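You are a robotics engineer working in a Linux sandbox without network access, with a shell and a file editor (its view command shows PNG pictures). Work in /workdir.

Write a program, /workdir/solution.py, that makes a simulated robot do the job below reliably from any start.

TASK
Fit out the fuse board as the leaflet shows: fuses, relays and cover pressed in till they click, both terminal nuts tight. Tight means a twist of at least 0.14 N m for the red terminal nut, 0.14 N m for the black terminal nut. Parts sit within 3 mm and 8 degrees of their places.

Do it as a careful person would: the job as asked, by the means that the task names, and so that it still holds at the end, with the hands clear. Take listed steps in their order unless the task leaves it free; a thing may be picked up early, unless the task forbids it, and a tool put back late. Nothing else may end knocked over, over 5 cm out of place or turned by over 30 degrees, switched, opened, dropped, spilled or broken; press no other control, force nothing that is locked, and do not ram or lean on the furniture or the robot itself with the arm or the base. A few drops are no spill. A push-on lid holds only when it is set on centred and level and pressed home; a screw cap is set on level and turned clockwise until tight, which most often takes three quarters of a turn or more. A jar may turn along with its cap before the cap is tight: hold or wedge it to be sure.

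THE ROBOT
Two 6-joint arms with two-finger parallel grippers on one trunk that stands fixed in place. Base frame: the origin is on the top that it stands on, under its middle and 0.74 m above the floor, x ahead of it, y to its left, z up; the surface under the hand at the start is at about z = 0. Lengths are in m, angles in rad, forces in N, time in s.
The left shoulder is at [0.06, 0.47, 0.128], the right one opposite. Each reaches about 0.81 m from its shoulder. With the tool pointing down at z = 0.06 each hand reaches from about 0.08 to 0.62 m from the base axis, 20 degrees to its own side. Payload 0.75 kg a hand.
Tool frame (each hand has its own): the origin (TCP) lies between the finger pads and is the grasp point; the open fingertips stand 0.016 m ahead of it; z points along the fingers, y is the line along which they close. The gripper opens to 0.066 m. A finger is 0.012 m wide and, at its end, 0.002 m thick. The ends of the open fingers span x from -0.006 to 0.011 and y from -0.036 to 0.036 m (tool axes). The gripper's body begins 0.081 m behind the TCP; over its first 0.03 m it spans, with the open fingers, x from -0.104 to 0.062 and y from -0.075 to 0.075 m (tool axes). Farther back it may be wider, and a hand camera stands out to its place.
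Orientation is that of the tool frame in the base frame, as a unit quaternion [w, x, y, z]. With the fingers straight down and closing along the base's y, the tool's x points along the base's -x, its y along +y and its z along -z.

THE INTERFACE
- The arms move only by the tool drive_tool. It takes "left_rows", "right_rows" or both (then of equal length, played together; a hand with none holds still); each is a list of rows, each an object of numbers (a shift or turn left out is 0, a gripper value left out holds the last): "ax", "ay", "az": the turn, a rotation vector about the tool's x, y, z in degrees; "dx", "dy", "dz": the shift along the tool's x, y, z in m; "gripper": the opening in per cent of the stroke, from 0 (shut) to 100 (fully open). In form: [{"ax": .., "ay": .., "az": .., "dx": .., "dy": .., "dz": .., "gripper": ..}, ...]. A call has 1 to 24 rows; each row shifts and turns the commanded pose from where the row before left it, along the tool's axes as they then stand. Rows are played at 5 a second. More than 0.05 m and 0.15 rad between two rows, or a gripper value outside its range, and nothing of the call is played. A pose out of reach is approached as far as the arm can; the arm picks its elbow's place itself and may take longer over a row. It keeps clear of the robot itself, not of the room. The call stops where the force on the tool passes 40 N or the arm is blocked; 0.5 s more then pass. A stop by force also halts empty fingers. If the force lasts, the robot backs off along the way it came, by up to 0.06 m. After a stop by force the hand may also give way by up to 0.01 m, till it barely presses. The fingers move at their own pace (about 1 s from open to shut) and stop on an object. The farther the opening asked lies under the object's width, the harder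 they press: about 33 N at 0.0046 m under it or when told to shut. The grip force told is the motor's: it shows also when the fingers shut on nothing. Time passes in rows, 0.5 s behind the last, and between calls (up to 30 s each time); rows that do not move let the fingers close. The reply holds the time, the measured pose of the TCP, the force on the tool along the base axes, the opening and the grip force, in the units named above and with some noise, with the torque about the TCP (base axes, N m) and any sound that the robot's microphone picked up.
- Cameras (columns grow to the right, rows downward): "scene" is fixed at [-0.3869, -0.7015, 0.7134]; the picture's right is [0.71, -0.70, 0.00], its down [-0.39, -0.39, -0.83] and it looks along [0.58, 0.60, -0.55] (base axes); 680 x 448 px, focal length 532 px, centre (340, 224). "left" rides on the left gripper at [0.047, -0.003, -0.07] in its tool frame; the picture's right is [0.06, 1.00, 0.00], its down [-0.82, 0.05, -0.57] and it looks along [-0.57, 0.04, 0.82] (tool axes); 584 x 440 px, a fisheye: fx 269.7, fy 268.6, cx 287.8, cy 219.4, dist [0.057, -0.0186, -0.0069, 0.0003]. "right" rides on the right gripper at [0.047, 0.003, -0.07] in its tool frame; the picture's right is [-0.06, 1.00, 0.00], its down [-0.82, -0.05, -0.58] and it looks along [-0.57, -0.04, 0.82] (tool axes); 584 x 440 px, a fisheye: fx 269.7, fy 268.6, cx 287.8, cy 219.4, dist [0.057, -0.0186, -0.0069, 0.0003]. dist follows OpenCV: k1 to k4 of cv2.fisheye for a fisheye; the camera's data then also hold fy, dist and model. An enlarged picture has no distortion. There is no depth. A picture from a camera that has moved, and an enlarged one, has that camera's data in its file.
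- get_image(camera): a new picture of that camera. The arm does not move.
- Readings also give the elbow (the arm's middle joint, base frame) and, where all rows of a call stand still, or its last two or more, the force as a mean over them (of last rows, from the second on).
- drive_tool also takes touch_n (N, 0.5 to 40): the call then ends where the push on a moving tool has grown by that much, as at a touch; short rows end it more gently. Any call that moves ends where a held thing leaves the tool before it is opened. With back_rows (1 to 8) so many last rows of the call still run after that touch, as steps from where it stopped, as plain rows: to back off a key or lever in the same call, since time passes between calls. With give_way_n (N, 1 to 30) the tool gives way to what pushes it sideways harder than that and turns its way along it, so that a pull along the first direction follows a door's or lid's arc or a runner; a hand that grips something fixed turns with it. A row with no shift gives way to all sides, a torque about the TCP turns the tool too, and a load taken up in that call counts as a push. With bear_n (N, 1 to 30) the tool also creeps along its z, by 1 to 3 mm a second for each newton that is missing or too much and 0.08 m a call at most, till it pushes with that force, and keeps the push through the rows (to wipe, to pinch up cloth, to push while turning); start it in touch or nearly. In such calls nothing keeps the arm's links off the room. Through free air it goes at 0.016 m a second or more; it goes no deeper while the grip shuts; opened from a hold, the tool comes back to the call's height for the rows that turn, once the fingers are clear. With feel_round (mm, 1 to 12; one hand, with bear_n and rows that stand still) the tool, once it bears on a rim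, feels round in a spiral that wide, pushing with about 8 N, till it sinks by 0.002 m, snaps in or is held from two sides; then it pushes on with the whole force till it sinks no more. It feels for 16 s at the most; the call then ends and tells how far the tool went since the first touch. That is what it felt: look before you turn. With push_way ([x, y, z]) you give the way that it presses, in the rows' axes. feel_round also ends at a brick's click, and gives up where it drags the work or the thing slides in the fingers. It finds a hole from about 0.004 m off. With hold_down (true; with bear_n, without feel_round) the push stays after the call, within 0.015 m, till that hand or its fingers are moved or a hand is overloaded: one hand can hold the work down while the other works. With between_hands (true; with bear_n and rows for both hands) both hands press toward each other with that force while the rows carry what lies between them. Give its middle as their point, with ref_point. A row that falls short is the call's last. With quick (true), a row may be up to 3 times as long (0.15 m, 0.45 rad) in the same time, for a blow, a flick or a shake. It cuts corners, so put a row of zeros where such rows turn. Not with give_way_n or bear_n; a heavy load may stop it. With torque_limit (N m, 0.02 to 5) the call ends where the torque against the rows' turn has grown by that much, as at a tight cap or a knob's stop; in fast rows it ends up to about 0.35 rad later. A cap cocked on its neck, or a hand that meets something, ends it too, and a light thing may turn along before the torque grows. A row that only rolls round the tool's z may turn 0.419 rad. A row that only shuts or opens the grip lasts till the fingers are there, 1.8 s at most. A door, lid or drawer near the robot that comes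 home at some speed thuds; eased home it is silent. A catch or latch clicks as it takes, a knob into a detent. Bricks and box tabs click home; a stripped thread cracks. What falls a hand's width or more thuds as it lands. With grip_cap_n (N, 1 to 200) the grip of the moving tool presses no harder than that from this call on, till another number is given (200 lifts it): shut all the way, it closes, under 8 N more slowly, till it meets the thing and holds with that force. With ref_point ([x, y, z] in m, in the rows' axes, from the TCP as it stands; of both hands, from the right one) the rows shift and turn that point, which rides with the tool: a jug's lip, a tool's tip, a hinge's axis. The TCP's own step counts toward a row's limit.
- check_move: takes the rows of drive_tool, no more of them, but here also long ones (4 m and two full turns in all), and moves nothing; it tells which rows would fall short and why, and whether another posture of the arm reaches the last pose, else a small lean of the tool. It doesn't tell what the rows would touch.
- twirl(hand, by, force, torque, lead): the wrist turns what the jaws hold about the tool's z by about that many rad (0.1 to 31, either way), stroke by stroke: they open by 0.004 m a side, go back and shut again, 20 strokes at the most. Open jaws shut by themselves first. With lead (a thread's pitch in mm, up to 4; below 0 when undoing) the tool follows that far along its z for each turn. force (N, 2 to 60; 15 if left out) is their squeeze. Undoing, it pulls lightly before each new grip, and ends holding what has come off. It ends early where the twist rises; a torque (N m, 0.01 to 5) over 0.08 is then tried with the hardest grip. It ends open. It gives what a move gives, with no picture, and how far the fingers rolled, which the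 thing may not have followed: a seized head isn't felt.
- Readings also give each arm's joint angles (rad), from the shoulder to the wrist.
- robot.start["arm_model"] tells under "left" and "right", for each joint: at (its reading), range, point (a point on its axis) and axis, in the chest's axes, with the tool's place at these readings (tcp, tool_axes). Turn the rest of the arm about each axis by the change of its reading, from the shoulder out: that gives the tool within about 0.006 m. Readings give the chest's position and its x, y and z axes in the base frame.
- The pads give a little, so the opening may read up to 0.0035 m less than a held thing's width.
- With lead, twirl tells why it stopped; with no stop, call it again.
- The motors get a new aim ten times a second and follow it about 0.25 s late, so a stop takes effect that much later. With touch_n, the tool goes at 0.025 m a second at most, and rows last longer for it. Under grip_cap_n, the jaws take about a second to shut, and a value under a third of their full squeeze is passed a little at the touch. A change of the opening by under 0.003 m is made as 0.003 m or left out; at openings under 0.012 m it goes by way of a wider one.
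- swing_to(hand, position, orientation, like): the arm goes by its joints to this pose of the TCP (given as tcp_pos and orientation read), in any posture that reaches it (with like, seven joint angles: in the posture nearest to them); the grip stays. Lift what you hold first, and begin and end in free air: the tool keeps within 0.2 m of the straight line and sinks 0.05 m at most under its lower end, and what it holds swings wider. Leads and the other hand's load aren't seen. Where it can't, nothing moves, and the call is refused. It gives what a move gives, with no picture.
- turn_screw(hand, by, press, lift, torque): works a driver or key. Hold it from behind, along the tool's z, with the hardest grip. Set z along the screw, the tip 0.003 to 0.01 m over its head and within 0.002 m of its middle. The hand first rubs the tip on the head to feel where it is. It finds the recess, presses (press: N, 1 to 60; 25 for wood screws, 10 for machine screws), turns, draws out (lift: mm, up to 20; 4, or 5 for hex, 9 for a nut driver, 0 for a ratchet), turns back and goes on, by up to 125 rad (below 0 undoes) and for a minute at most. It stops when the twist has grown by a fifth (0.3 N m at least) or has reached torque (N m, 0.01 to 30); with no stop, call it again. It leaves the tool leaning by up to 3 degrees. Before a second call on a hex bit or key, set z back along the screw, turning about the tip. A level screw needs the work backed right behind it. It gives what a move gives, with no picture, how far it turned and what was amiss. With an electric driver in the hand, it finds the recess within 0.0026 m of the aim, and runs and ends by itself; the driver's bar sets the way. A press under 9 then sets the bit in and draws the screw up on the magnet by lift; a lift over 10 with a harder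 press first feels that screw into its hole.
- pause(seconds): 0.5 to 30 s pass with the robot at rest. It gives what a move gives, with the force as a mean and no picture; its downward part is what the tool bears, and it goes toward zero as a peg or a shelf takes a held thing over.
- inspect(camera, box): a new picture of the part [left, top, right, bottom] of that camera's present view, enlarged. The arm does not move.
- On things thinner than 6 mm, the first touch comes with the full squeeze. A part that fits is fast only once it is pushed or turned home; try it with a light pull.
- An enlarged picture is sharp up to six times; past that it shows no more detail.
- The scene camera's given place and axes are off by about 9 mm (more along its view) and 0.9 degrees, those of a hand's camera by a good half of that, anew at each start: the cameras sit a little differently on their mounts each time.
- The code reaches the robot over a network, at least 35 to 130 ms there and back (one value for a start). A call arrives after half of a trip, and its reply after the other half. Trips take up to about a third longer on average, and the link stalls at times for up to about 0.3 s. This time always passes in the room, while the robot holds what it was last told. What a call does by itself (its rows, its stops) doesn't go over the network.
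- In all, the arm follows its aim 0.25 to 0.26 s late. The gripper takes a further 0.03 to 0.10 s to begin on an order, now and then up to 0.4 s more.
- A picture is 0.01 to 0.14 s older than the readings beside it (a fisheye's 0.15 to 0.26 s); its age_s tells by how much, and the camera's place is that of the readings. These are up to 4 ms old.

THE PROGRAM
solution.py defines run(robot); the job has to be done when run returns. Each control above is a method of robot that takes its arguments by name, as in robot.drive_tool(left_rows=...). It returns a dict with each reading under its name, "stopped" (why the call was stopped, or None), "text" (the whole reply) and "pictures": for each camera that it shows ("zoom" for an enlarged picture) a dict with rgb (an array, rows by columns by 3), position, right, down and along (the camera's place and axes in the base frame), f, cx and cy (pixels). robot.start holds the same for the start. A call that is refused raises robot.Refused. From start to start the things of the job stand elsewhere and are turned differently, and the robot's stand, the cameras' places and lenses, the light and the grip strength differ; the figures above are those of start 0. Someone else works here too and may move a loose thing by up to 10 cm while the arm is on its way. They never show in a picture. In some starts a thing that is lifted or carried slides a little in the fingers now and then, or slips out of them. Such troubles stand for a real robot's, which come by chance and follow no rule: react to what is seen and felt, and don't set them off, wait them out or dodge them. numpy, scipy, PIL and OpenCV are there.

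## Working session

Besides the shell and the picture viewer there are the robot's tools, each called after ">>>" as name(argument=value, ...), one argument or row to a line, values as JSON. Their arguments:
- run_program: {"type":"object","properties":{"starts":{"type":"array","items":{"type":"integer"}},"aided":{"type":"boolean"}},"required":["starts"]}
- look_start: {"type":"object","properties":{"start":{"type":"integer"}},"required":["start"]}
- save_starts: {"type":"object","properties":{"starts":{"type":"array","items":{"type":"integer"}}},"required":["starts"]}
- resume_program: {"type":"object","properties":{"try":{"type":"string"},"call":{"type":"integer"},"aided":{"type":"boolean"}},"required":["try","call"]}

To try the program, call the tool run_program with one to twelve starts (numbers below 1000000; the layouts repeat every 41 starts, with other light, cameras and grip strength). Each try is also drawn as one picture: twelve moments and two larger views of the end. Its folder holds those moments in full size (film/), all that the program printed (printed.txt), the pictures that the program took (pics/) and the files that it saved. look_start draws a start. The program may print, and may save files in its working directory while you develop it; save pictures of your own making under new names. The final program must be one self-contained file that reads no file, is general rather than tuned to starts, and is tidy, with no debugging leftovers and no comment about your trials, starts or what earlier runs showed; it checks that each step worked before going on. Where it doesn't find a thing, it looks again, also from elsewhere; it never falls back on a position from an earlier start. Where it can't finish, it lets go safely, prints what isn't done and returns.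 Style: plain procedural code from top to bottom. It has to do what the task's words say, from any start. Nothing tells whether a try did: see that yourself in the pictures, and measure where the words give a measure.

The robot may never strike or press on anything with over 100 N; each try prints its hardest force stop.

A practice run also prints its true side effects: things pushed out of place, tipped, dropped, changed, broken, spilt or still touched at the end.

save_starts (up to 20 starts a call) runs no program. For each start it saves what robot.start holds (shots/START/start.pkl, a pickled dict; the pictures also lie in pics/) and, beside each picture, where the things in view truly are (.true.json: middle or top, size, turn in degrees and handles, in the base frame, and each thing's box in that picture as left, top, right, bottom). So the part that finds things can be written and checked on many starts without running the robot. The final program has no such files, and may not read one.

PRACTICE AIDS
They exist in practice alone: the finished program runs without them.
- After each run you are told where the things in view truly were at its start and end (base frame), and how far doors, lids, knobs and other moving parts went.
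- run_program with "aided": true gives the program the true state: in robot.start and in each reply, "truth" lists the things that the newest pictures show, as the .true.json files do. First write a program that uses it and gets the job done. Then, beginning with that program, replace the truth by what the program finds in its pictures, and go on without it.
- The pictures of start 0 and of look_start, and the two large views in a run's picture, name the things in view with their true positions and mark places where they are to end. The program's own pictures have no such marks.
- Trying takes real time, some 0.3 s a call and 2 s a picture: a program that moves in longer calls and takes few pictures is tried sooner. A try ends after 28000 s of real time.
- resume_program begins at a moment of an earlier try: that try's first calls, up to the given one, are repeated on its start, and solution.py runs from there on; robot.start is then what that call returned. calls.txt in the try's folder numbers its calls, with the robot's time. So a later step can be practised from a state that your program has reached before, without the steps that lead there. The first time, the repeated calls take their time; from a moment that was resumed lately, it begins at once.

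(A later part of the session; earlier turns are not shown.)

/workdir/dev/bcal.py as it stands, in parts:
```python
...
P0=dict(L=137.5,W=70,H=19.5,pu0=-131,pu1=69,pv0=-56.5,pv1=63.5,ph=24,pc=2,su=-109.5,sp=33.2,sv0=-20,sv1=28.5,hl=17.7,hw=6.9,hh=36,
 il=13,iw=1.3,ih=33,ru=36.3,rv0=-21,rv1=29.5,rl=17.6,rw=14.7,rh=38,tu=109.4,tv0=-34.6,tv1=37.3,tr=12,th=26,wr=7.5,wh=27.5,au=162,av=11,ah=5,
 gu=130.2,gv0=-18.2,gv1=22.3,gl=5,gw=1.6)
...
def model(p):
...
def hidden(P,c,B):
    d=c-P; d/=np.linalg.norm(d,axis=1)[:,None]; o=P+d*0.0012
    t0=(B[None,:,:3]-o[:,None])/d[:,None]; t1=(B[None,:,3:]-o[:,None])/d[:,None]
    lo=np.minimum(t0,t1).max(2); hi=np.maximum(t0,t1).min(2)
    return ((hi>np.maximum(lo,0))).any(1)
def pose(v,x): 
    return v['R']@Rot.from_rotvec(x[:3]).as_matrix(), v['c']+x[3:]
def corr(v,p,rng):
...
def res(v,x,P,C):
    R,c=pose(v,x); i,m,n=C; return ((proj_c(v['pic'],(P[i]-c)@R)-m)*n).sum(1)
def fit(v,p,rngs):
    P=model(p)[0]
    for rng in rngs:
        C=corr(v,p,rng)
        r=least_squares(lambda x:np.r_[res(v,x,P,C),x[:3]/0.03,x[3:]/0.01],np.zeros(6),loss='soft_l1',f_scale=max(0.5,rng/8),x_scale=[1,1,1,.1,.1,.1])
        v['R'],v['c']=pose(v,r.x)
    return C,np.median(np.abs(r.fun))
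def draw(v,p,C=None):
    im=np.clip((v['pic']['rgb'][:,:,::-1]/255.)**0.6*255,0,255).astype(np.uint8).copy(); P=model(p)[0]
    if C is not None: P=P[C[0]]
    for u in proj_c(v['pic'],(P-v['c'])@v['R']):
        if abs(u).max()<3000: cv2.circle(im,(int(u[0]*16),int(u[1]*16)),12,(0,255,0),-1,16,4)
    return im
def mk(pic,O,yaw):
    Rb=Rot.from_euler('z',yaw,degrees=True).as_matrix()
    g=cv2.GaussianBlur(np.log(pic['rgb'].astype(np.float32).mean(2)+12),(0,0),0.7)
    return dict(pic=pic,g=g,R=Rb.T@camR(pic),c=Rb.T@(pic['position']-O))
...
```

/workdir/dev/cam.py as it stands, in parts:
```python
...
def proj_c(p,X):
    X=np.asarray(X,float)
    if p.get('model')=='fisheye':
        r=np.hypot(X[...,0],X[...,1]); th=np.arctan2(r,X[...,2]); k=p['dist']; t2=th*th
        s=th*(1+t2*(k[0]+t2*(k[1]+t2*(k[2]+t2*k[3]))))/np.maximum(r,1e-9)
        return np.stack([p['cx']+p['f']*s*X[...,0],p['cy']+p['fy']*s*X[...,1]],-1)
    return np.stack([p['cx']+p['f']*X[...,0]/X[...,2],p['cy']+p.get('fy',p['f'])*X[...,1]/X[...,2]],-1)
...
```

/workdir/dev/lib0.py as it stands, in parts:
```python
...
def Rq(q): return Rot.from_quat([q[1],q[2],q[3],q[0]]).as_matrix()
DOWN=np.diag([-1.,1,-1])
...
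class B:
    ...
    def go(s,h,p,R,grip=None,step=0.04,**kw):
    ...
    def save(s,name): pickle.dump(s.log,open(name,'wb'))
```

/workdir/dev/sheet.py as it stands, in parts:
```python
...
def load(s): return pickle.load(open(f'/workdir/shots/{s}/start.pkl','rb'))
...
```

View /workdir/view/a.png

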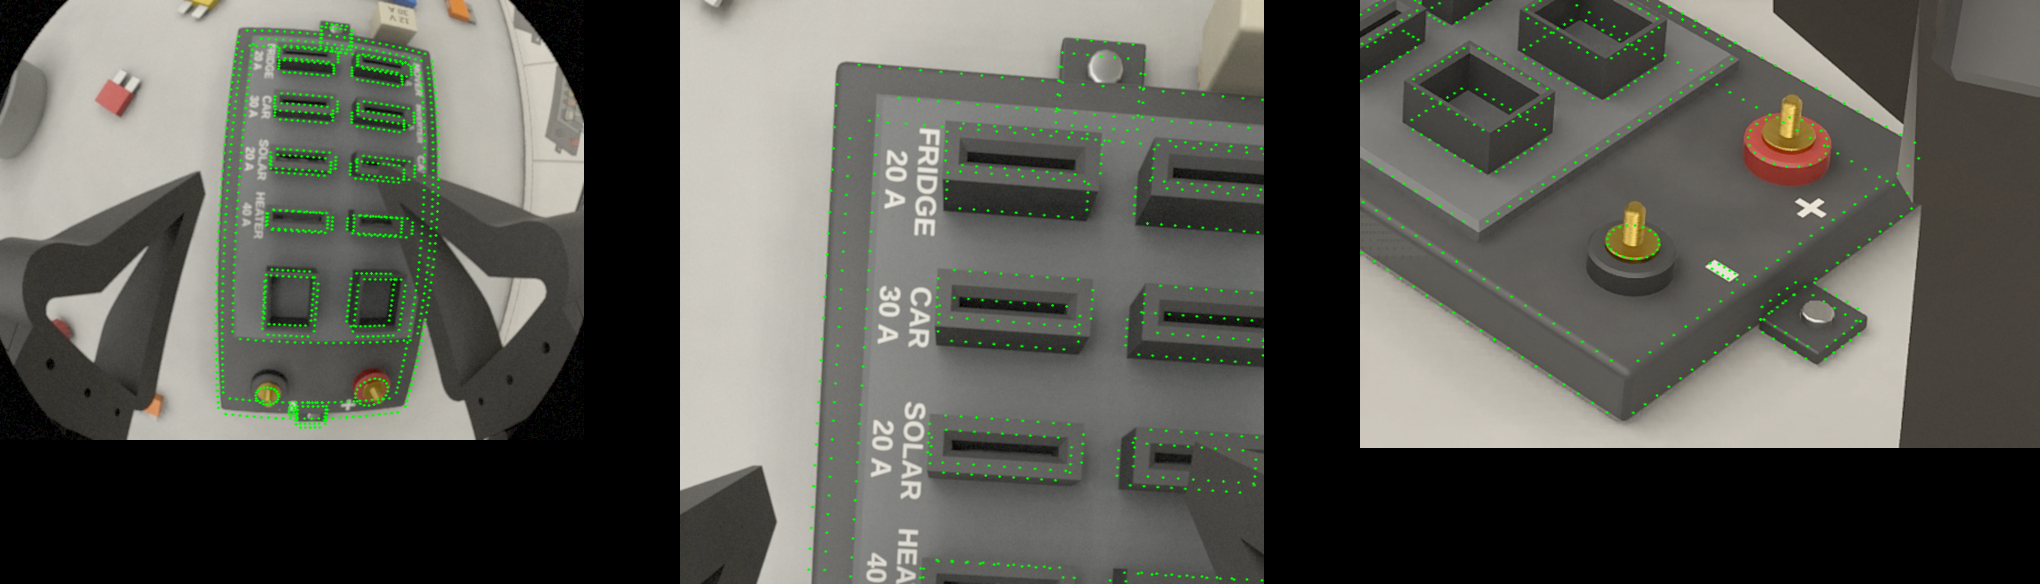

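```bash
cd /workdir/dev; cat > bcal3.py <<'E'
from bcal import *
W,p=pickle.load(open('V.pkl','rb'))
keys='W H pu0 pu1 pv0 pv1 ph su sp sv0 sv1 hl hw hh ru rv0 rv1 rl rw rh tu tv0 tv1 tr th wr wh au av ah gu gv0 gl gw'.split()
p['pv1']=60
init=[(v['R'].copy(),v['c'].copy()) for v in W]
for it,rng in enumerate([10,8,7,6,5,4,4,3,3,3]):
    Cs=[]
    for v in W:
        rr=rng*(0.6 if v['pic'].get('model') else 1); C,e=fit(v,p,[rr,rr]); Cs.append(C)
    n=len(W)
    def f(x):
        q=dict(p); q.update(zip(keys,x[6*n:])); P=model(q)[0]
        return np.r_[np.concatenate([res(v,x[6*i:6*i+6],P,C) for i,(v,C) in enumerate(zip(W,Cs))]),x[:6*n]/0.1,(x[6*n:]-[p[k] for k in keys])/3]
    r=least_squares(f,np.r_[np.zeros(6*n),[p[k] for k in keys]],loss='cauchy',f_scale=max(.5,rng/5),x_scale='jac',max_nfev=8)
    p.update(zip(keys,r.x[6*n:]))
    for i,v in enumerate(W): v['R'],v['c']=pose(v,r.x[6*i:6*i+6])
    print(rng,np.median(np.abs(r.fun)),[len(C[0]) for C in Cs])
print({k:round(float(p[k]),2) for k in keys})
for v,(R,c) in zip(W,init): print(np.degrees(Rot.from_matrix(R.T@v['R']).as_rotvec()),(v['c']-c)*1000,v['pic']['age_s'],v['pic']['position'],v['pic']['f'],v['pic']['cx'],v['pic']['cy'])
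pickle.dump((W,p),open('V2.pkl','wb'))
ims=[cv2.copyMakeBorder(i,0,584-i.shape[0],0,680-i.shape[1],0) for i in [draw(W[k],p) for k in (3,4,10)]]
cv2.imwrite('/workdir/view/a.png',np.hstack(ims))
E
time python3 bcal3.py
```

```text
10 0.5379424271185345 [370, 242, 579, 463, 232, 422, 250, 91, 256, 387, 166]
8 0.34329084173406443 [415, 253, 575, 486, 245, 453, 258, 91, 250, 408, 168]
7 0.21694583932191563 [401, 259, 558, 506, 254, 439, 242, 91, 237, 393, 160]
6 0.19318394377610892 [383, 260, 564, 491, 239, 432, 221, 94, 229, 387, 165]
5 0.16725633032917242 [375, 259, 550, 469, 241, 428, 198, 99, 230, 383, 163]
4 0.15325047208335651 [349, 251, 537, 433, 242, 413, 189, 93, 216, 361, 159]
4 0.14484279047378829 [360, 251, 545, 440, 236, 406, 181, 94, 219, 363, 146]
3 0.13568239318774353 [361, 235, 521, 436, 226, 364, 181, 90, 207, 348, 140]
3 0.1276278525102143 [359, 231, 507, 438, 223, 374, 175, 89, 208, 344, 138]
3 0.12777645908457552 [346, 235, 510, 448, 228, 366, 171, 87, 214, 348, 149]
{'W': 70.29, 'H': 17.51, 'pu0': -126.2, 'pu1': 71.16, 'pv0': -58.97, 'pv1': 59.13, 'ph': 24.6, 'su': -104.84, 'sp': 32.65, 'sv0': -23.87, 'sv1': 24.84, 'hl': 18.37, 'hw': 6.49, 'hh': 37.13, 'ru': 40.4, 'rv0': -26.75, 'rv1': 24.16, 'rl': 16.52, 'rw': 12.43, 'rh': 40.15, 'tu': 108.8, 'tv0': -35.21, 'tv1': 35.81, 'tr': 13.08, 'th': 25.5, 'wr': 7.97, 'wh': 28.46, 'au': 159.17, 'av': 11.52, 'ah': 3.92, 'gu': 129.09, 'gv0': -17.8, 'gl': 4.94, 'gw': 2.59}
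[-1.83  0.13 -0.66] [-2.81  0.48  1.96] 0.215 [ 0.28 -0.16  0.19] 269.7 287.8 219.4
[-0.94  0.09 -0.34] [-2.41  0.31 -0.27] 0.208 [ 0.28 -0.16  0.19] 622.6 291.2 582.4
[-0.43 -0.13 -0.05] [-2.05  0.79 -1.35] 0.202 [ 0.28 -0.16  0.19] 282.0 291.4 445.9
[-0.89 -0.06  0.44] [-0.35  0.24 -1.22] 0.193 [ 0.28 -0.08  0.18] 269.7 287.8 219.4
[-0.92 -0.02  0.32] [-2.73 -0.29 -1.22] 0.22 [ 0.28 -0.08  0.18] 622.6 291.2 582.4
[-0.9   0.04  0.19] [-4.97 -0.13 -1.59] 0.213 [ 0.28 -0.08  0.18] 282.0 291.4 445.9
[-1.95 -0.19  0.51] [-7.3   0.81 -1.29] 0.214 [ 0.28 -0.    0.18] 269.7 287.8 219.4
[-2.43 -0.5   0.32] [-6.26  1.18 -1.06] 0.208 [ 0.28 -0.    0.18] 622.6 291.2 582.4
[-1.98 -0.2   0.4 ] [-6.85  1.03 -1.34] 0.211 [ 0.28 -0.    0.18] 282.0 291.4 445.9
[-0.15 -0.53  0.1 ] [-2.73 19.29 -9.27] 0.025 [-0.39 -0.7   0.71] 3970.7 377.3 67.2
[-0.22 -0.43  0.07] [-4.74 18.69 -8.25] 0.052 [-0.39 -0.7   0.71] 3665.2 -108.0 -179.2
real	1m0.370s
user	1m6.626s
sys	0m0.240s
```

View /workdir/view/a.png

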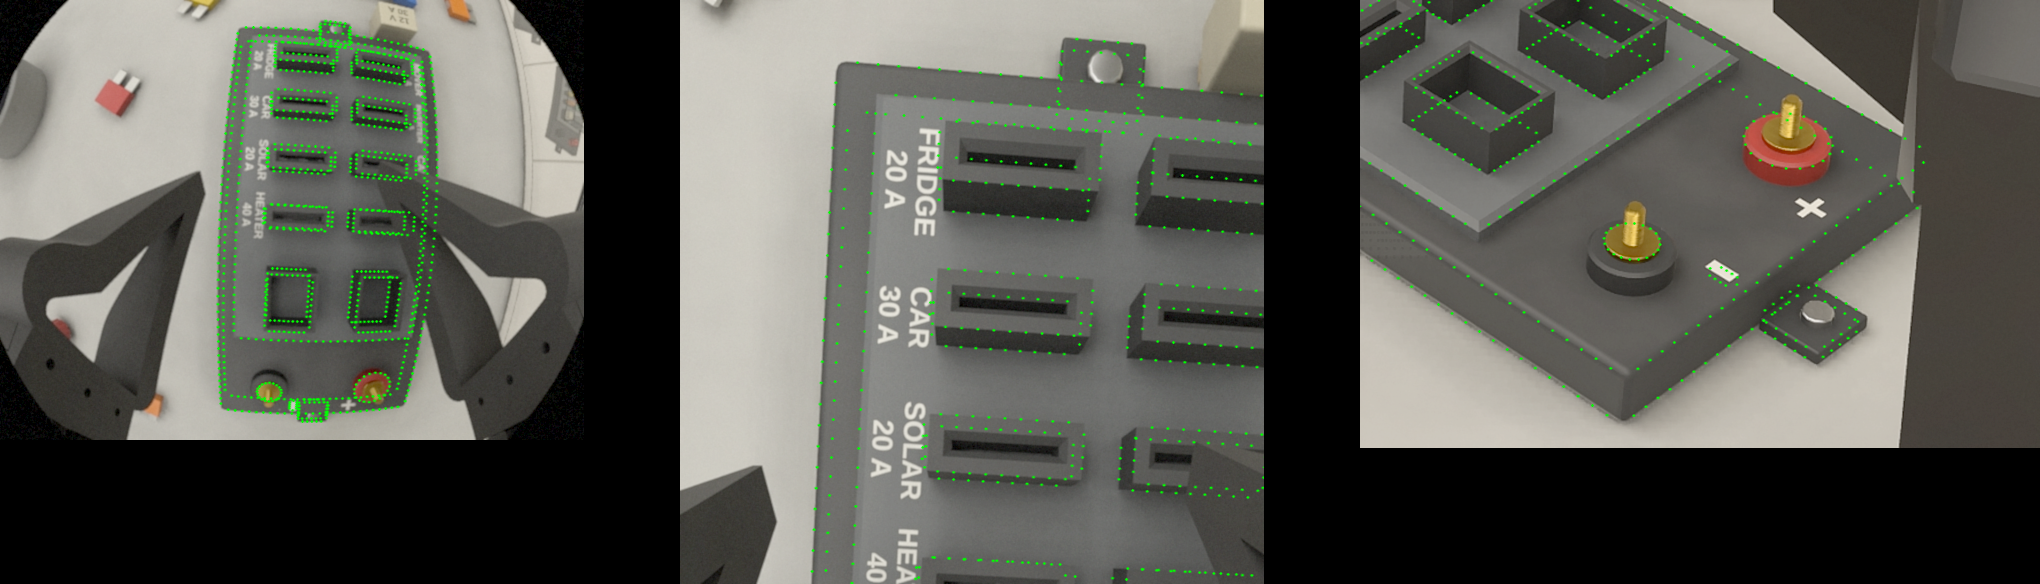

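```bash
cd /workdir; cat > dev/kin.py <<'E'
import numpy as np
from scipy.spatial.transform import Rotation as Rot
SIDE={'left':1,'right':-1}
L1,L2,L3,OFF=0.30594,0.3,0.2,0.1974
def rz(a): c,s=np.cos(a),np.sin(a); return np.array([[c,-s,0],[s,c,0],[0,0,1.]])
def ry(a): c,s=np.cos(a),np.sin(a); return np.array([[c,0,s],[0,1.,0],[-s,0,c]])
def rx(a): c,s=np.cos(a),np.sin(a); return np.array([[1.,0,0],[0,c,-s],[0,s,c]])
def sh(h): return np.array([0.06,0.47*SIDE[h],0.128])
def canon(h,j):
    s=-SIDE[h]; return np.array([s*j[0],j[1],j[3],s*j[4],j[5],s*j[6]])
def fk(h,q,full=False):
    A=rz(q[0]); e=sh(h)+A@ry(q[1]+OFF)[:,2]*L1; F=A@ry(q[1]+q[2]); w=e+F[:,2]*L2
    R=F@rz(q[3])@ry(q[4])@rz(q[5]); p=w+R[:,2]*L3
    if full: return p,R,[sh(h),sh(h),e,w,w,w],[A[:,2],A[:,1],A[:,1],F[:,2],(F@rz(q[3]))[:,1],R[:,2]]
    return p,R
LO=np.array([-3.05,-1.81,0.035,-3.05,-1.83,-3.05]);HI=np.array([3.05,1.22,3.1,3.05,2.199,3.05])
def ik(h,p,R,margin=0.15):
    d=np.asarray(p)-R[:,2]*L3-sh(h); r=np.hypot(d[0],d[1]); D=np.hypot(r,d[2])
    if D>L1+L2-0.003: return None
    a=np.arctan2(r,d[2]); a1=a-np.arccos((L1**2+D**2-L2**2)/(2*L1*D)); a2=a+np.arccos((L2**2+D**2-L1**2)/(2*L2*D))
    psi=np.arctan2(d[1],d[0]); M=(rz(psi)@ry(a2)).T@R
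    q=np.array([psi,a1-OFF,a2-a1+OFF,np.arctan2(M[1,2],M[0,2]),np.arccos(np.clip(M[2,2],-1,1)),np.arctan2(M[2,1],-M[2,0])])
    return q if (q>LO+margin).all() and (q<HI-margin).all() else None
E
cat > dev/t_kin.py <<'E'
from kin import *
from lib0 import Rq
import pickle
for s in range(0,40,5):
    d=pickle.load(open(f'/workdir/shots/{s}/start.pkl','rb'))
    for h in SIDE:
        q=canon(h,d['arm_model'][h]['at']); p,R=fk(h,q); m=d['arm_model'][h]; P=np.array(m['point'])
        pic=d['pictures'][h]; Rr=Rq(d[h+'_orientation'])
        print(s,h,((p-d[h+'_tcp_pos'])*1000).round(1),np.degrees(Rot.from_matrix(R@Rr.T).as_rotvec()).round(2),abs(ik(h,p,R,0)-q).max().round(5),P[1],Rr.T@(pic['position']-d[h+'_tcp_pos']).round(4),(Rr.T@pic['along']).round(3),(Rr.T@pic['right']).round(3),pic['f'],pic['cx'],pic['cy'])
E
cd dev; python3 t_kin.py | cut -c1-220
cat >> lib0.py <<'E'
from kin import *
def rows_between(poses):
    rows=[]
    for (p0,R0),(p1,R1) in zip(poses,poses[1:]):
        d=R0.T@(p1-p0); a=np.degrees(Rot.from_matrix(R0.T@R1).as_rotvec())
        rows.append(dict(dx=d[0],dy=d[1],dz=d[2],ax=a[0],ay=a[1],az=a[2]))
    return rows
def jpath(h,q0,q1):
    n=1
    while True:
        ps=[fk(h,q0+(q1-q0)*t) for t in np.linspace(0,1,n+1)]
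        if all(np.linalg.norm(a[0]-b[0])<0.045 and Rot.from_matrix(a[1].T@b[1]).magnitude()<0.14 for a,b in zip(ps,ps[1:])): return ps
        n+=1
def jgo(b,h,p,R,settle=3):
    q0=ik(h,*b.cmd[h],margin=-1); q1=ik(h,p,R,margin=0)
    rows=rows_between(jpath(h,q0,q1))+[{'dx':0}]*settle
    for i in range(0,len(rows),24): r=b.robot.drive_tool(**{h+'_rows':rows[i:i+24]})
    b.cmd[h]=(np.array(p),R); b.last=r
    e=np.array(r[h+'_tcp_pos'])-p; er=np.degrees(Rot.from_matrix(Rq(r[h+'_orientation'])@R.T).as_rotvec())
    print(h,np.round(p,4),'err',(e*1000).round(1),er.round(1),'dq',((canon(h,r[h+'_joint angles'])-q1)*1000).round(0),r['stopped'])
    return r
HULL=np.array([[x,y,z] for x in(-.104,.062) for y in(-.075,.075) for z in(-.081,-.12)]+[[0,.036,.016],[0,-.036,.016]])
E
cat > ../solution.py <<'E'
import sys,os; sys.path.insert(0,'/workdir/dev')
from lib0 import *
def run(robot):
    b=B(robot); rng=np.random.default_rng(1)
    O=np.array([0.30,-0.07,0.02]); cam=np.array([0.047,0,-0.07]); al=np.array([-.57,0,.82])
    def ok(p,R):
        H=p+HULL@R.T
        return H[:,2].min()>0.085 and H[:,0].max()<0.47 and H[:,0].min()>0.1
    b.go('left',[0.28,0.3,0.22],DOWN)
    for h in ('right','left'):
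        k=0
        while k<20:
            R=Rot.from_rotvec([*(rng.uniform(-.7,.7,2)),0]).as_matrix()@rz(rng.uniform(-3.14,3.14))@DOWN
            if (R@al)[2]>-0.65: continue
            c=O+[rng.uniform(-.03,.03),rng.uniform(-.08,.08),0]-R@(al+[.25,0,.17])*rng.uniform(0.16,0.26); p=c-R@cam
            q=ik(h,p,R)
            if q is None or q[4]<0.35 or q[2]<0.4 or not ok(p,R): continue
            q0=ik(h,*b.cmd[h],margin=-1)
            if not all(ok(*x) for x in jpath(h,q0,q)[1:]) and k>0: continue
            jgo(b,h,p,R); b.pic(h); k+=1
            if k%4==0: b.pic(h,[172,30,412,230])
        jgo(b,h,np.array([0.28,0.3*SIDE[h],0.25]),DOWN)
    for box in ([295,215,375,275],[365,250,445,315],[290,200,450,320]): b.pic('scene',box)
    b.save('geo1.pkl')
E
```

```text
0 left [ 0.1 -0.2 -0.6] [0.06 0.12 0.05] 0.0 [0.06 0.47 0.  ] [ 0.04753322 -0.00234742 -0.06905275] [-0.573  0.036  0.819] [ 0.061  0.998 -0.001] 269.7 287.8 219.4
0 right [ 0.4  0.4 -0.4] [-0.06  0.02  0.06] 0.0 [ 0.06 -0.47  0.  ] [ 0.0461379   0.00251516 -0.06908045] [-0.575 -0.035  0.818] [-0.06   0.998  0.001] 269.7 287.8 219.4
5 left [ 0.1 -0.4 -0. ] [ 0.01  0.08 -0.02] 0.0 [0.06 0.47 0.  ] [ 0.04828098 -0.00319699 -0.06925508] [-0.572  0.035  0.82 ] [ 0.061  0.998 -0.   ] 269.7 287.8 219.4
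5 right [ 0.1  0.5 -0.6] [0.04 0.04 0.07] 0.0 [ 0.06 -0.47  0.  ] [ 0.04637756  0.00371258 -0.0691971 ] [-0.573 -0.034  0.819] [-0.059  0.998 -0.001] 269.7 287.8 219.4
10 left [ 0.2 -0.3 -0.4] [ 0.05  0.05 -0.03] 0.0 [0.06 0.47 0.  ] [ 0.04797836 -0.0026008  -0.06875211] [-0.573  0.034  0.819] [ 0.059  0.998 -0.   ] 269.7 287.8 219.4
10 right [ 0.2  0.4 -0.7] [-0.04  0.03  0.01] 0.0 [ 0.06 -0.47  0.  ] [ 0.04577437  0.00351575 -0.06880034] [-0.573 -0.036  0.819] [-0.062  0.998  0.001] 269.7 287.8 219.4
15 left [ 0.2 -0.1 -0.5] [-0.04  0.03 -0.01] 0.0 [0.06 0.47 0.  ] [ 0.046576   -0.00280456 -0.06928175] [-0.574  0.034  0.818] [0.06  0.998 0.   ] 269.7 287.8 219.4
15 right [ 0.2  0.5 -0.4] [0.04 0.03 0.05] 0.0 [ 0.06 -0.47  0.  ] [ 0.04838846  0.00222479 -0.06915683] [-0.574 -0.034  0.818] [-0.06   0.998 -0.001] 269.7 287.8 219.4
20 left [ 0.3 -0.1 -0.5] [0.05 0.05 0.05] 0.0 [0.06 0.47 0.  ] [ 0.04810975 -0.00269695 -0.06865653] [-0.574  0.036  0.818] [ 0.061  0.998 -0.001] 269.7 287.8 219.4
20 right [ 0.1  0.3 -0.4] [-0.04  0.05  0.06] 0.0 [ 0.06 -0.47  0.  ] [ 0.04607644  0.00355262 -0.06898913] [-0.574 -0.035  0.818] [-0.059  0.998  0.001] 269.7 287.8 219.4
25 left [ 0.3 -0.4 -0.3] [ 0.02  0.06 -0.02] 0.0 [0.06 0.47 0.  ] [ 0.04663777 -0.00343324 -0.06885798] [-0.574  0.033  0.818] [0.06  0.998 0.001] 269.7 287.8 219.4Traceback (most recent call last):
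  File "/workdir/dev/t_kin.py", line 9, in <module>
    print(s,h,((p-d[h+'_tcp_pos'])*1000).round(1),np.degrees(Rot.from_matrix(R@Rr.T).as_rotvec()).round(2),abs(ik(h,p,R,0)-q).max().round(5),P[1],Rr.T@(pic['position']-d[h+'_tcp_pos']).round(4),(Rr.T@pic['along']).round(3),(Rr.T@pic['right']).round(3),pic['f'],pic['cx'],pic['cy'])
                                                                                                               ~~~~~~~~~~~^~
TypeError: unsupported operand type(s) for -: 'NoneType' and 'float'
```

>>> run_program(
  starts=[0],
)

```text
start 0: the program ran to its end; ended at 214 s after 110 calls; force stops 0; side effects: none; picture: runs/006_start0/film.png
truly, at the start (base frame, m): blue fuse middle [0.366, 0.113, 0.008], turned -178.0 degrees; red fuse middle [0.143, -0.002, 0.005], turned -120.0 degrees; orange fuse middle [0.166, -0.263, 0.005], turned -105.0 degrees; yellow fuse middle [0.162, 0.211, 0.005], turned -135.0 degrees; green fuse middle [0.415, 0.232, 0.005], turned 1.0 degrees; yellow fuse middle [0.198, 0.082, 0.005], turned -116.0 degrees; orange fuse middle [0.439, 0.12, 0.005], turned -178.0 degrees; black relay middle [0.369, 0.293, 0.018], turned -99.0 degrees; cream relay middle [0.349, 0.052, 0.018], turned -180.0 degrees; red terminal nut middle [0.084, -0.206, 0.008], turned -155.0 degrees; black terminal nut middle [0.412, -0.084, 0.008], turned 159.0 degrees; fuse cover middle [0.309, -0.437, 0.033], turned -60.0 degrees; leaflet middle [0.59, -0.038, 0.133], turned -95.0 degrees
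truly, at the end (base frame, m): blue fuse middle [0.366, 0.113, 0.008], turned -178.0 degrees; red fuse middle [0.143, -0.002, 0.005], turned -120.0 degrees; orange fuse middle [0.166, -0.263, 0.005], turned -105.0 degrees; yellow fuse middle [0.162, 0.211, 0.005], turned -135.0 degrees; green fuse middle [0.415, 0.232, 0.005], turned 1.0 degrees; yellow fuse middle [0.198, 0.082, 0.005], turned -116.0 degrees; orange fuse middle [0.439, 0.12, 0.005], turned -178.0 degrees; black relay middle [0.369, 0.293, 0.018], turned -99.0 degrees; cream relay middle [0.349, 0.052, 0.018], turned -180.0 degrees; red terminal nut middle [0.084, -0.206, 0.008], turned -155.0 degrees; black terminal nut middle [0.412, -0.084, 0.008], turned 159.0 degrees; fuse cover middle [0.309, -0.437, 0.033], turned -60.0 degrees; leaflet middle [0.59, -0.038, 0.133], turned -95.0 degrees
.4] [-0.7 -0.3 -0.1] dq [  3.  16.  -9. -10.   3.   5.] None
right [ 0.2677 -0.0581  0.1432] err [-0.5 -3.6 -0.5] [-0.4 -0.1 -0.6] dq [ 0. -5.  9. -6.  5. 12.] None
right [ 0.283  -0.1254  0.1554] err [-0.6  2.7 -3.9] [-0.6 -0.3  0.2] dq [ 10.  14.  -6. -11.  -3.   8.] None
right [ 0.28 -0.3   0.25] err [-1.3  3.9 -4.5] [-0.3  0.3 -0.1] dq [12. 13.  3.  2. -7. 14.] None
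left [ 0.243  -0.0671  0.14  ] err [-1.2  0.6 -1.4] [ 0.4 -0.2  0.1] dq [-3.  4.  1.  6.  2. -5.] None
left [ 0.2968 -0.0292  0.1414] err [ 0.3 -0.1  1.2] [ 0.1 -0.1  0.3] dq [ -1.   5. -12.   3.   6.  -6.] None
left [ 0.2999 -0.0024  0.1471] err [  1.7   0.8 -11.2] [1.3 0.4 0.4] dq [ 2. 25. -7.  4.  5. -4.] None
left [0.3143 0.0435 0.1653] err [ 0.7 -0.  -8.1] [ 1.1  0.1 -0. ] dq [-3. 17.  0.  9. -0.  0.] None
left [0.3658 0.0116 0.1983] err [-2.4  0.1  2.1] [-0.1 -0.2  0.3] dq [ -5. -13.  19.   2. -10.  -7.] None
left [0.267  0.0069 0.1248] err [ 0.1 -0.7 -9.2] [ 1.   0.2 -0.1] dq [-2. 23. -5.  4.  1. -2.] None
left [ 0.2389 -0.0644  0.1383] err [0.6 2.  0. ] [ 0.2 -0.3  0.2] dq [-0. -3.  8.  8. -2. -5.] None
left [ 0.2838 -0.0211  0.1292] err [ -0.2  -1.  -10.6] [1.  0.1 0.1] dq [-2. 25. -7.  3.  1. -4.] None
left [0.3208 0.056  0.1938] err [ 0.1  0.7 -6.2] [ 0.8  0.  -0.5] dq [-2. 12. -1.  6.  3.  7.] None
left [0.306  0.0126 0.1641] err [ 1.9  1.6 -7.2] [0.8 0.4 0.3] dq [ 4. 14.  2.  2.  0. -2.] None
left [0.3067 0.0313 0.1431] err [-0.   3.4  0.7] [ 0.1 -0.   0.1] dq [ 3. -8. 10.  3.  1.  1.] None
left [ 0.2935 -0.0084  0.1695] err [-1.1  3.   0.2] [ 0.3 -0.2 -0.2] dq [ 0. -8. 11.  5. -0.  4.] None
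left [0.2834 0.0146 0.1373] err [ 1.3  3.4 -7. ] [1.1 0.2 0.2] dq [ 4.  8.  8.  3. -1.  2.] None
left [ 0.288  -0.0942  0.1221] err [2.  4.  1.4] [ 0.4 -0.1  0.2] dq [ 4. -7.  5.  6.  6. -0.] None
left [0.281  0.0169 0.1275] err [ 0.5  0.7 -6.7] [ 1.   0.  -0.5] dq [ 0. 16. -1.  4.  3.  6.] None
left [ 0.3286 -0.0406  0.1628] err [0.1 0.9 0.9] [ 0.2 -0.1  0.3] dq [-1. -2.  3.  3. -1. -4.] None
left [ 0.2761 -0.0496  0.1046] err [  0.    1.1 -10.9] [1.4 0.4 0.1] dq [ 1. 23. -6. -1.  8.  3.] None
left [0.2795 0.0585 0.1784] err [ 0.6  0.3 -6.3] [ 0.6  0.2 -0.3] dq [ 4. 10.  5. -1. -6.  8.] None
left [ 0.2417 -0.0516  0.1338] err [-1.3  2.   2.1] [ 0.2 -0.1 -0.3] dq [-2. -8. 12.  2.  1.  3.] None
left [ 0.2798 -0.1065  0.1183] err [ -0.5   1.6 -14.9] [ 1.8  0.1 -0.4] dq [-1. 25. -1.  8.  6.  7.] None
left [0.28 0.3  0.25] err [ 0.8 -0.7 -2. ] [-0.3  0.3  0.3] dq [ 5.  4.  3. -9. -6. -0.] None
```

```bash
cd /workdir/dev; cat > bcal4.py <<'E'
import os; os.environ['OMP_NUM_THREADS']='1'; os.environ['OPENBLAS_NUM_THREADS']='1'
from bcal import *
import bcal
def jac(pic,X):
    uv=proj_c(pic,X); D=np.stack([(proj_c(pic,X+e*1e-5)-uv)/1e-5 for e in np.eye(3)],-1)
    return uv,D
def skew(X):
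    S=np.zeros(X.shape[:-1]+(3,3)); S[...,0,1]=-X[...,2];S[...,0,2]=X[...,1];S[...,1,0]=X[...,2];S[...,1,2]=-X[...,0];S[...,2,0]=-X[...,1];S[...,2,1]=X[...,0]; return S
def J6(v,P):
    X=(P-v['c'])@v['R']; uv,D=jac(v['pic'],X)
    return uv,np.concatenate([D@skew(X),-D@v['R'].T],-1),D
def fit2(v,p,rngs,M=None):
    P=model(p)[0]
    for rng in rngs:
        C=corr(v,p,rng); i,m,n=C
        for it in range(3):
            uv,J,_=J6(v,P[i]); r=((uv-m)*n).sum(1); A=(J*n[:,:,None]).sum(1); w=1/(1+(r/max(.5,rng/4))**2)
            x=-np.linalg.solve((A*w[:,None]).T@A+np.diag([1e3]*3+[1e4]*3),(A*w[:,None]).T@r); v['R'],v['c']=pose(v,x)
    return C,r
def coarse2(v,p,top=4):
    P,T,N,K,B=model(p); c=v['c']; front=((c-P)*N).sum(1)>0
    g=cv2.GaussianBlur(v['g'],(0,0),2.0); gx=cv2.Sobel(g,-1,1,0)/8; gy=cv2.Sobel(g,-1,0,1)/8
    m=(((K=='basetop')|(K=='tabtop')|(K=='houstop'))&~front)|(((K=='housbot')|(K=='basebot'))&front); m&=~hidden(P,c,B); m&=np.arange(len(m))%2==0; P,T,N=P[m],T[m],N[m]
    uv,J,D=J6(v,P); t=(D@(T@v['R'])[...,None])[...,0]; t/=np.linalg.norm(t,axis=1)[:,None]; n=np.stack([t[:,1],-t[:,0]],1); n*=np.sign(((D@(N@v['R'])[...,None])[...,0]*n).sum(1))[:,None]
    h,w=g.shape; out=[]; ab=np.radians(np.mgrid[-11:11.1:.7,-11:11.1:.7].reshape(2,-1).T)
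    for roll in np.radians(np.arange(-8,8.1,2)):
        for tz in (-.016,-.008,0,.008,.016):
            X=np.c_[ab,np.full(len(ab),roll),np.tile(v['R'][:,2]*tz,(len(ab),1))]
            q=uv[None]+np.einsum('pij,hj->hpi',J,X); x=q[...,0].round().astype(int);y=q[...,1].round().astype(int); ins=(x>=0)&(x<w)&(y>=0)&(y<h); x=x.clip(0,w-1);y=y.clip(0,h-1)
            sc=(np.clip(gx[y,x]*n[:,0]+gy[y,x]*n[:,1],-.06,.06)*ins).sum(1); j=sc.argmax(); out.append((sc[j],X[j]))
    out.sort(key=lambda a:-a[0]); res_=[]
    for sc,x in out[:top]:
        u=dict(v); u['R'],u['c']=pose(v,x); C,r=fit2(u,p,[8,6,5,4,3,3,2,2]); res_.append(((abs(r)<.5).sum(),u['R'],u['c']))
    b=max(res_,key=lambda a:a[0]); v['R'],v['c']=b[1:]; return [a[0] for a in res_]
if __name__=='__main__':
    p=dict(P0,W=70.3,H=19,pu0=-126.5,pu1=71,pv0=-59,pv1=59,ph=24.6,su=-104.8,sp=32.65,sv0=-24.3,sv1=24.3,hl=18,hw=6.2,hh=37.5,ru=40.3,rv0=-25.4,rv1=25.4,rl=17.4,rw=14.4,rh=40,tu=108.8,tv0=-35.5,tv1=35.5,tr=13,th=25.5,wr=8,wh=28.5,au=160,av=11.5,ah=4,gu=129,gv0=-17.8,gl=5,gw=2.5)
    L=pickle.load(open('/workdir/runs/006_start0/geo1.pkl','rb')); O=np.array([0.305,-0.078,0]); yaw=-90.13
    V=[]
    for e in L:
        v=mk(e['pic'],O,yaw); v['e']=e; v['R0'],v['c0']=v['R'].copy(),v['c'].copy()
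        if e['cam']=='scene': continue
        if e['box'] is None: s=coarse2(v,p)
        else: v['R'],v['c']=V[-1]['R'].copy(),V[-1]['c'].copy(); C,r=fit2(v,p,[4,3,3]); s=(abs(r)<.5).sum()
        print(e['cam'],e['box'] is None,s,np.degrees(Rot.from_matrix(v['R']@v['R0'].T).as_rotvec()),(v['c']-v['c0'])*1000)
        V.append(v)
    pickle.dump((V,p),open('V4.pkl','wb'))
E
time python3 bcal4.py | sed 's/np.int64//g'
```

```text
right True [(181), (192), (157), (191)] [ 5.25 -2.6   5.51] [-16.45 -11.65  -8.62]
right True [(212), (215), (213), (209)] [ 0.11 -2.16  4.97] [-22.75  -4.54   1.34]
right True [(203), (205), (210), (208)] [3.57 0.56 5.2 ] [-16.58  -5.26  -6.43]
right True [(233), (150), (238), (226)] [-0.94 -2.63  4.68] [-26.25  -2.32   2.26]
right False 153 [-1.06 -2.63  4.71] [-25.81  -1.52   2.15]
right True [(199), (193), (195), (196)] [ 1.69 -2.    6.23] [-17.28 -11.18  -2.55]
right True [(217), (217), (223), (224)] [ 1.29 -2.46  5.17] [-18.69  -5.83  -0.39]
right True [(112), (73), (52), (84)] [ 2.49 -0.5   5.65] [  8.87 -11.44   1.58]
right True [(212), (220), (85), (116)] [ 4.78 -2.24  5.45] [-20.31 -15.83  -8.14]
right False 194 [ 4.11 -2.44  5.4 ] [-21.33 -13.84  -7.1 ]
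right True [(75), (206), (124), (110)] [ 2.64 -1.84  6.14] [-26.31  -5.37   0.69]
right True [(200), (195), (190), (191)] [ 2.28 -2.32  6.16] [-16.16  -7.01  -3.07]
right True [(181), (184), (180), (104)] [ 0.73 -1.6   5.85] [-26.58  -3.93   0.78]
right True [(153), (153), (153), (152)] [ 3.24 -3.47  5.66] [-21.58 -13.06  -5.4 ]
right False 184 [ 2.53 -3.11  5.77] [-20.32 -10.95  -3.74]
right True [(79), (62), (128), (166)] [ 1.32 -0.83  6.16] [-26.55  -6.9    0.11]
right True [(280), (279), (275), (279)] [ 0.26 -0.93  5.27] [-19.15  -3.69   0.23]
right True [(174), (173), (182), (87)] [ 2.46 -1.5   6.11] [-16.43  -4.42  -2.14]
right True [(121), (271), (237), (133)] [ 4.49 -1.7   5.81] [-20.04 -14.28  -5.46]
right False 170 [ 3.83 -1.74  5.83] [-20.39 -12.51  -4.8 ]
right True [(167), (105), (109), (106)] [ 0.58 -1.93  6.06] [-28.53  -4.76  -1.23]
right True [(158), (167), (170), (175)] [ 2.8  -1.72  6.36] [-17.79  -0.29  -0.43]
right True [(212), (221), (145), (174)] [ 2.42 -3.21  5.74] [-25.97 -10.83  -0.96]
right True [(234), (130), (234), (234)] [ 3.44 -2.44  5.94] [-17.71  -9.99  -4.7 ]
right False 160 [ 3.14 -2.21  5.91] [-17.12  -9.11  -5.05]
left True [(222), (211), (219), (215)] [ 4.15  1.7  -2.54] [-13.86  -9.65  -7.72]
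left True [(284), (291), (292), (286)] [ 3.17  1.83 -2.  ] [-15.04  -8.19  -9.34]
left True [(265), (237), (247), (237)] [ 3.62  1.81 -1.98] [-15.22  -9.11  -3.98]
left True [(252), (236), (218), (197)] [ 3.77  2.76 -2.61] [-13.59  -8.72  -6.43]
left False 208 [ 3.33  2.68 -2.65] [-13.68  -7.35  -6.68]
left True [(234), (238), (240), (244)] [ 2.32  1.58 -1.43] [-15.5   -4.72  -8.15]
left True [(248), (258), (253), (254)] [ 4.31  1.41 -3.12] [-12.46  -7.25  -0.81]
left True [(215), (209), (131), (140)] [ 4.04  0.92 -2.55] [-15.02  -9.41  -3.67]
left True [(171), (175), (133), (181)] [ 3.85  1.03 -3.13] [-16.03  -8.23  -5.14]
left False 131 [ 3.86  1.01 -3.13] [-15.87  -8.15  -5.28]
left True [(231), (239), (242), (232)] [ 2.54  1.84 -2.85] [-12.92  -6.73  -9.9 ]
left True [(265), (269), (266), (268)] [ 3.66  1.62 -3.34] [-10.   -10.38  -4.29]
left True [(246), (238), (240), (242)] [ 3.95  2.09 -2.86] [-13.05  -6.13  -2.26]
left True [(310), (309), (313), (308)] [ 3.44  1.47 -3.03] [-14.7  -11.33 -11.56]
left False 254 [ 3.06  1.67 -3.07] [-13.21  -9.53 -11.22]
left True [(194), (195), (196), (115)] [ 3.66  1.36 -3.54] [-12.97  -8.74  -4.86]
left True [(242), (244), (163), (245)] [ 4.66  1.23 -2.5 ] [-14.28 -11.37  -1.77]
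left True [(237), (218), (228), (227)] [ 4.25  1.96 -3.21] [-11.39  -7.81  -1.29]
left True [(225), (100), (231), (231)] [ 3.23  1.47 -1.51] [-16.27  -8.31  -5.58]
left False 201 [ 3.53  1.67 -1.57] [-15.64  -9.02  -5.2 ]
left True [(203), (204), (215), (215)] [ 4.32  1.09 -3.4 ] [-12.26 -11.1   -0.2 ]
left True [(220), (217), (215), (160)] [ 4.17  2.88 -2.4 ] [-12.42  -8.41  -4.7 ]
left True [(264), (265), (266), (260)] [ 4.44  1.55 -1.41] [-15.39 -10.31  -5.57]
left True [(223), (218), (214), (144)] [ 3.51  1.42 -2.61] [-14.92  -9.57  -7.67]
left False 95 [ 3.36  1.68 -2.69] [-14.    -8.91  -7.84]
real	0m46.425s
user	0m45.612s
sys	0m0.684s
```

```bash
cd /workdir/dev; cat > bcal5.py <<'E'
from bcal4 import *
V,p=pickle.load(open('V4.pkl','rb'))
W,_=pickle.load(open('V2.pkl','rb'))
V=[v for i,v in enumerate(V) if i!=7]
A=V+W
keys='W H pu0 pu1 pv0 pv1 ph su sp sv0 sv1 hl hw hh ru rv0 rv1 rl rw rh tu tv0 tv1 tr th wr wh au av ah gu gv0 gl gw'.split()
for rng in [5,4,4,3,3,3,2.5,2.5,2,2,2,2]:
    P=model(p)[0]; dP=np.stack([(model(dict(p,**{k:p[k]+.01}))[0]-P)/.01 for k in keys],-1)
    H=np.eye(len(keys))*1;g=np.zeros(len(keys)); rs=[]
    for v in A:
        z=1 if v['pic'].get('model') else 1.6
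        (i,m,n),_=fit2(v,p,[rng*z]); uv,J,D=J6(v,P[i]); r=((uv-m)*n).sum(1); w=1/(1+(r/max(.4,rng/5))**2); rs+=list(r)
        Ja=(J*n[:,:,None]).sum(1); Jb=np.einsum('pi,pij,pjk->pk',n,D@v['R'].T,dP[i])
        Haa=(Ja*w[:,None]).T@Ja+np.eye(6); Hab=(Ja*w[:,None]).T@Jb; S=np.linalg.solve(Haa,Hab)
        H+=(Jb*w[:,None]).T@Jb-Hab.T@S; g+=(Jb*w[:,None]).T@r-S.T@((Ja*w[:,None]).T@r)
    x=-np.linalg.solve(H,g); p.update({k:p[k]+d for k,d in zip(keys,x)}); print(rng,len(rs),np.median(np.abs(rs)),abs(x).max())
print({k:round(float(p[k]),2) for k in keys})
pickle.dump((V,W,p),open('V5.pkl','wb'))
ims=[cv2.copyMakeBorder(i,0,584-i.shape[0],0,680-i.shape[1],0) for i in [draw(W[k],p) for k in (1,9,10)]]
cv2.imwrite('/workdir/view/a.png',np.hstack(ims))
E
time python3 bcal5.py
```

```text
5 23705 0.45908068489976744 0.7451726672043661
4 23458 0.24439202494055867 0.4063633781884998
4 23859 0.18849354677743643 0.1954605023993008
3 23153 0.15815119270124267 0.12490932092266901
3 23255 0.15269894676528656 0.07515659012437613
3 23368 0.1493861887509271 0.04636341958349175
2.5 22221 0.13361328467167147 0.05324551188296094
2.5 22259 0.13353503480268272 0.02198916828614583
2 20914 0.1249325781920102 0.02453084159412148
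2 21048 0.12580966139086747 0.01926270546525508
2 21007 0.12559701777060792 0.01850942606881581
2 21029 0.12616602663137486 0.020551454533405022
{'W': 70.42, 'H': 17.35, 'pu0': -125.92, 'pu1': 70.86, 'pv0': -59.04, 'pv1': 59.04, 'ph': 25.34, 'su': -104.37, 'sp': 32.5, 'sv0': -23.56, 'sv1': 23.7, 'hl': 17.64, 'hw': 6.48, 'hh': 37.57, 'ru': 39.43, 'rv0': -25.47, 'rv1': 25.75, 'rl': 17.28, 'rw': 14.36, 'rh': 40.47, 'tu': 108.44, 'tv0': -35.42, 'tv1': 35.54, 'tr': 12.91, 'th': 26.15, 'wr': 7.91, 'wh': 28.66, 'au': 159.38, 'av': 11.73, 'ah': 3.56, 'gu': 129.66, 'gv0': -17.86, 'gl': 4.91, 'gw': 2.48}
real	0m28.004s
user	0m27.462s
sys	0m0.492s
```

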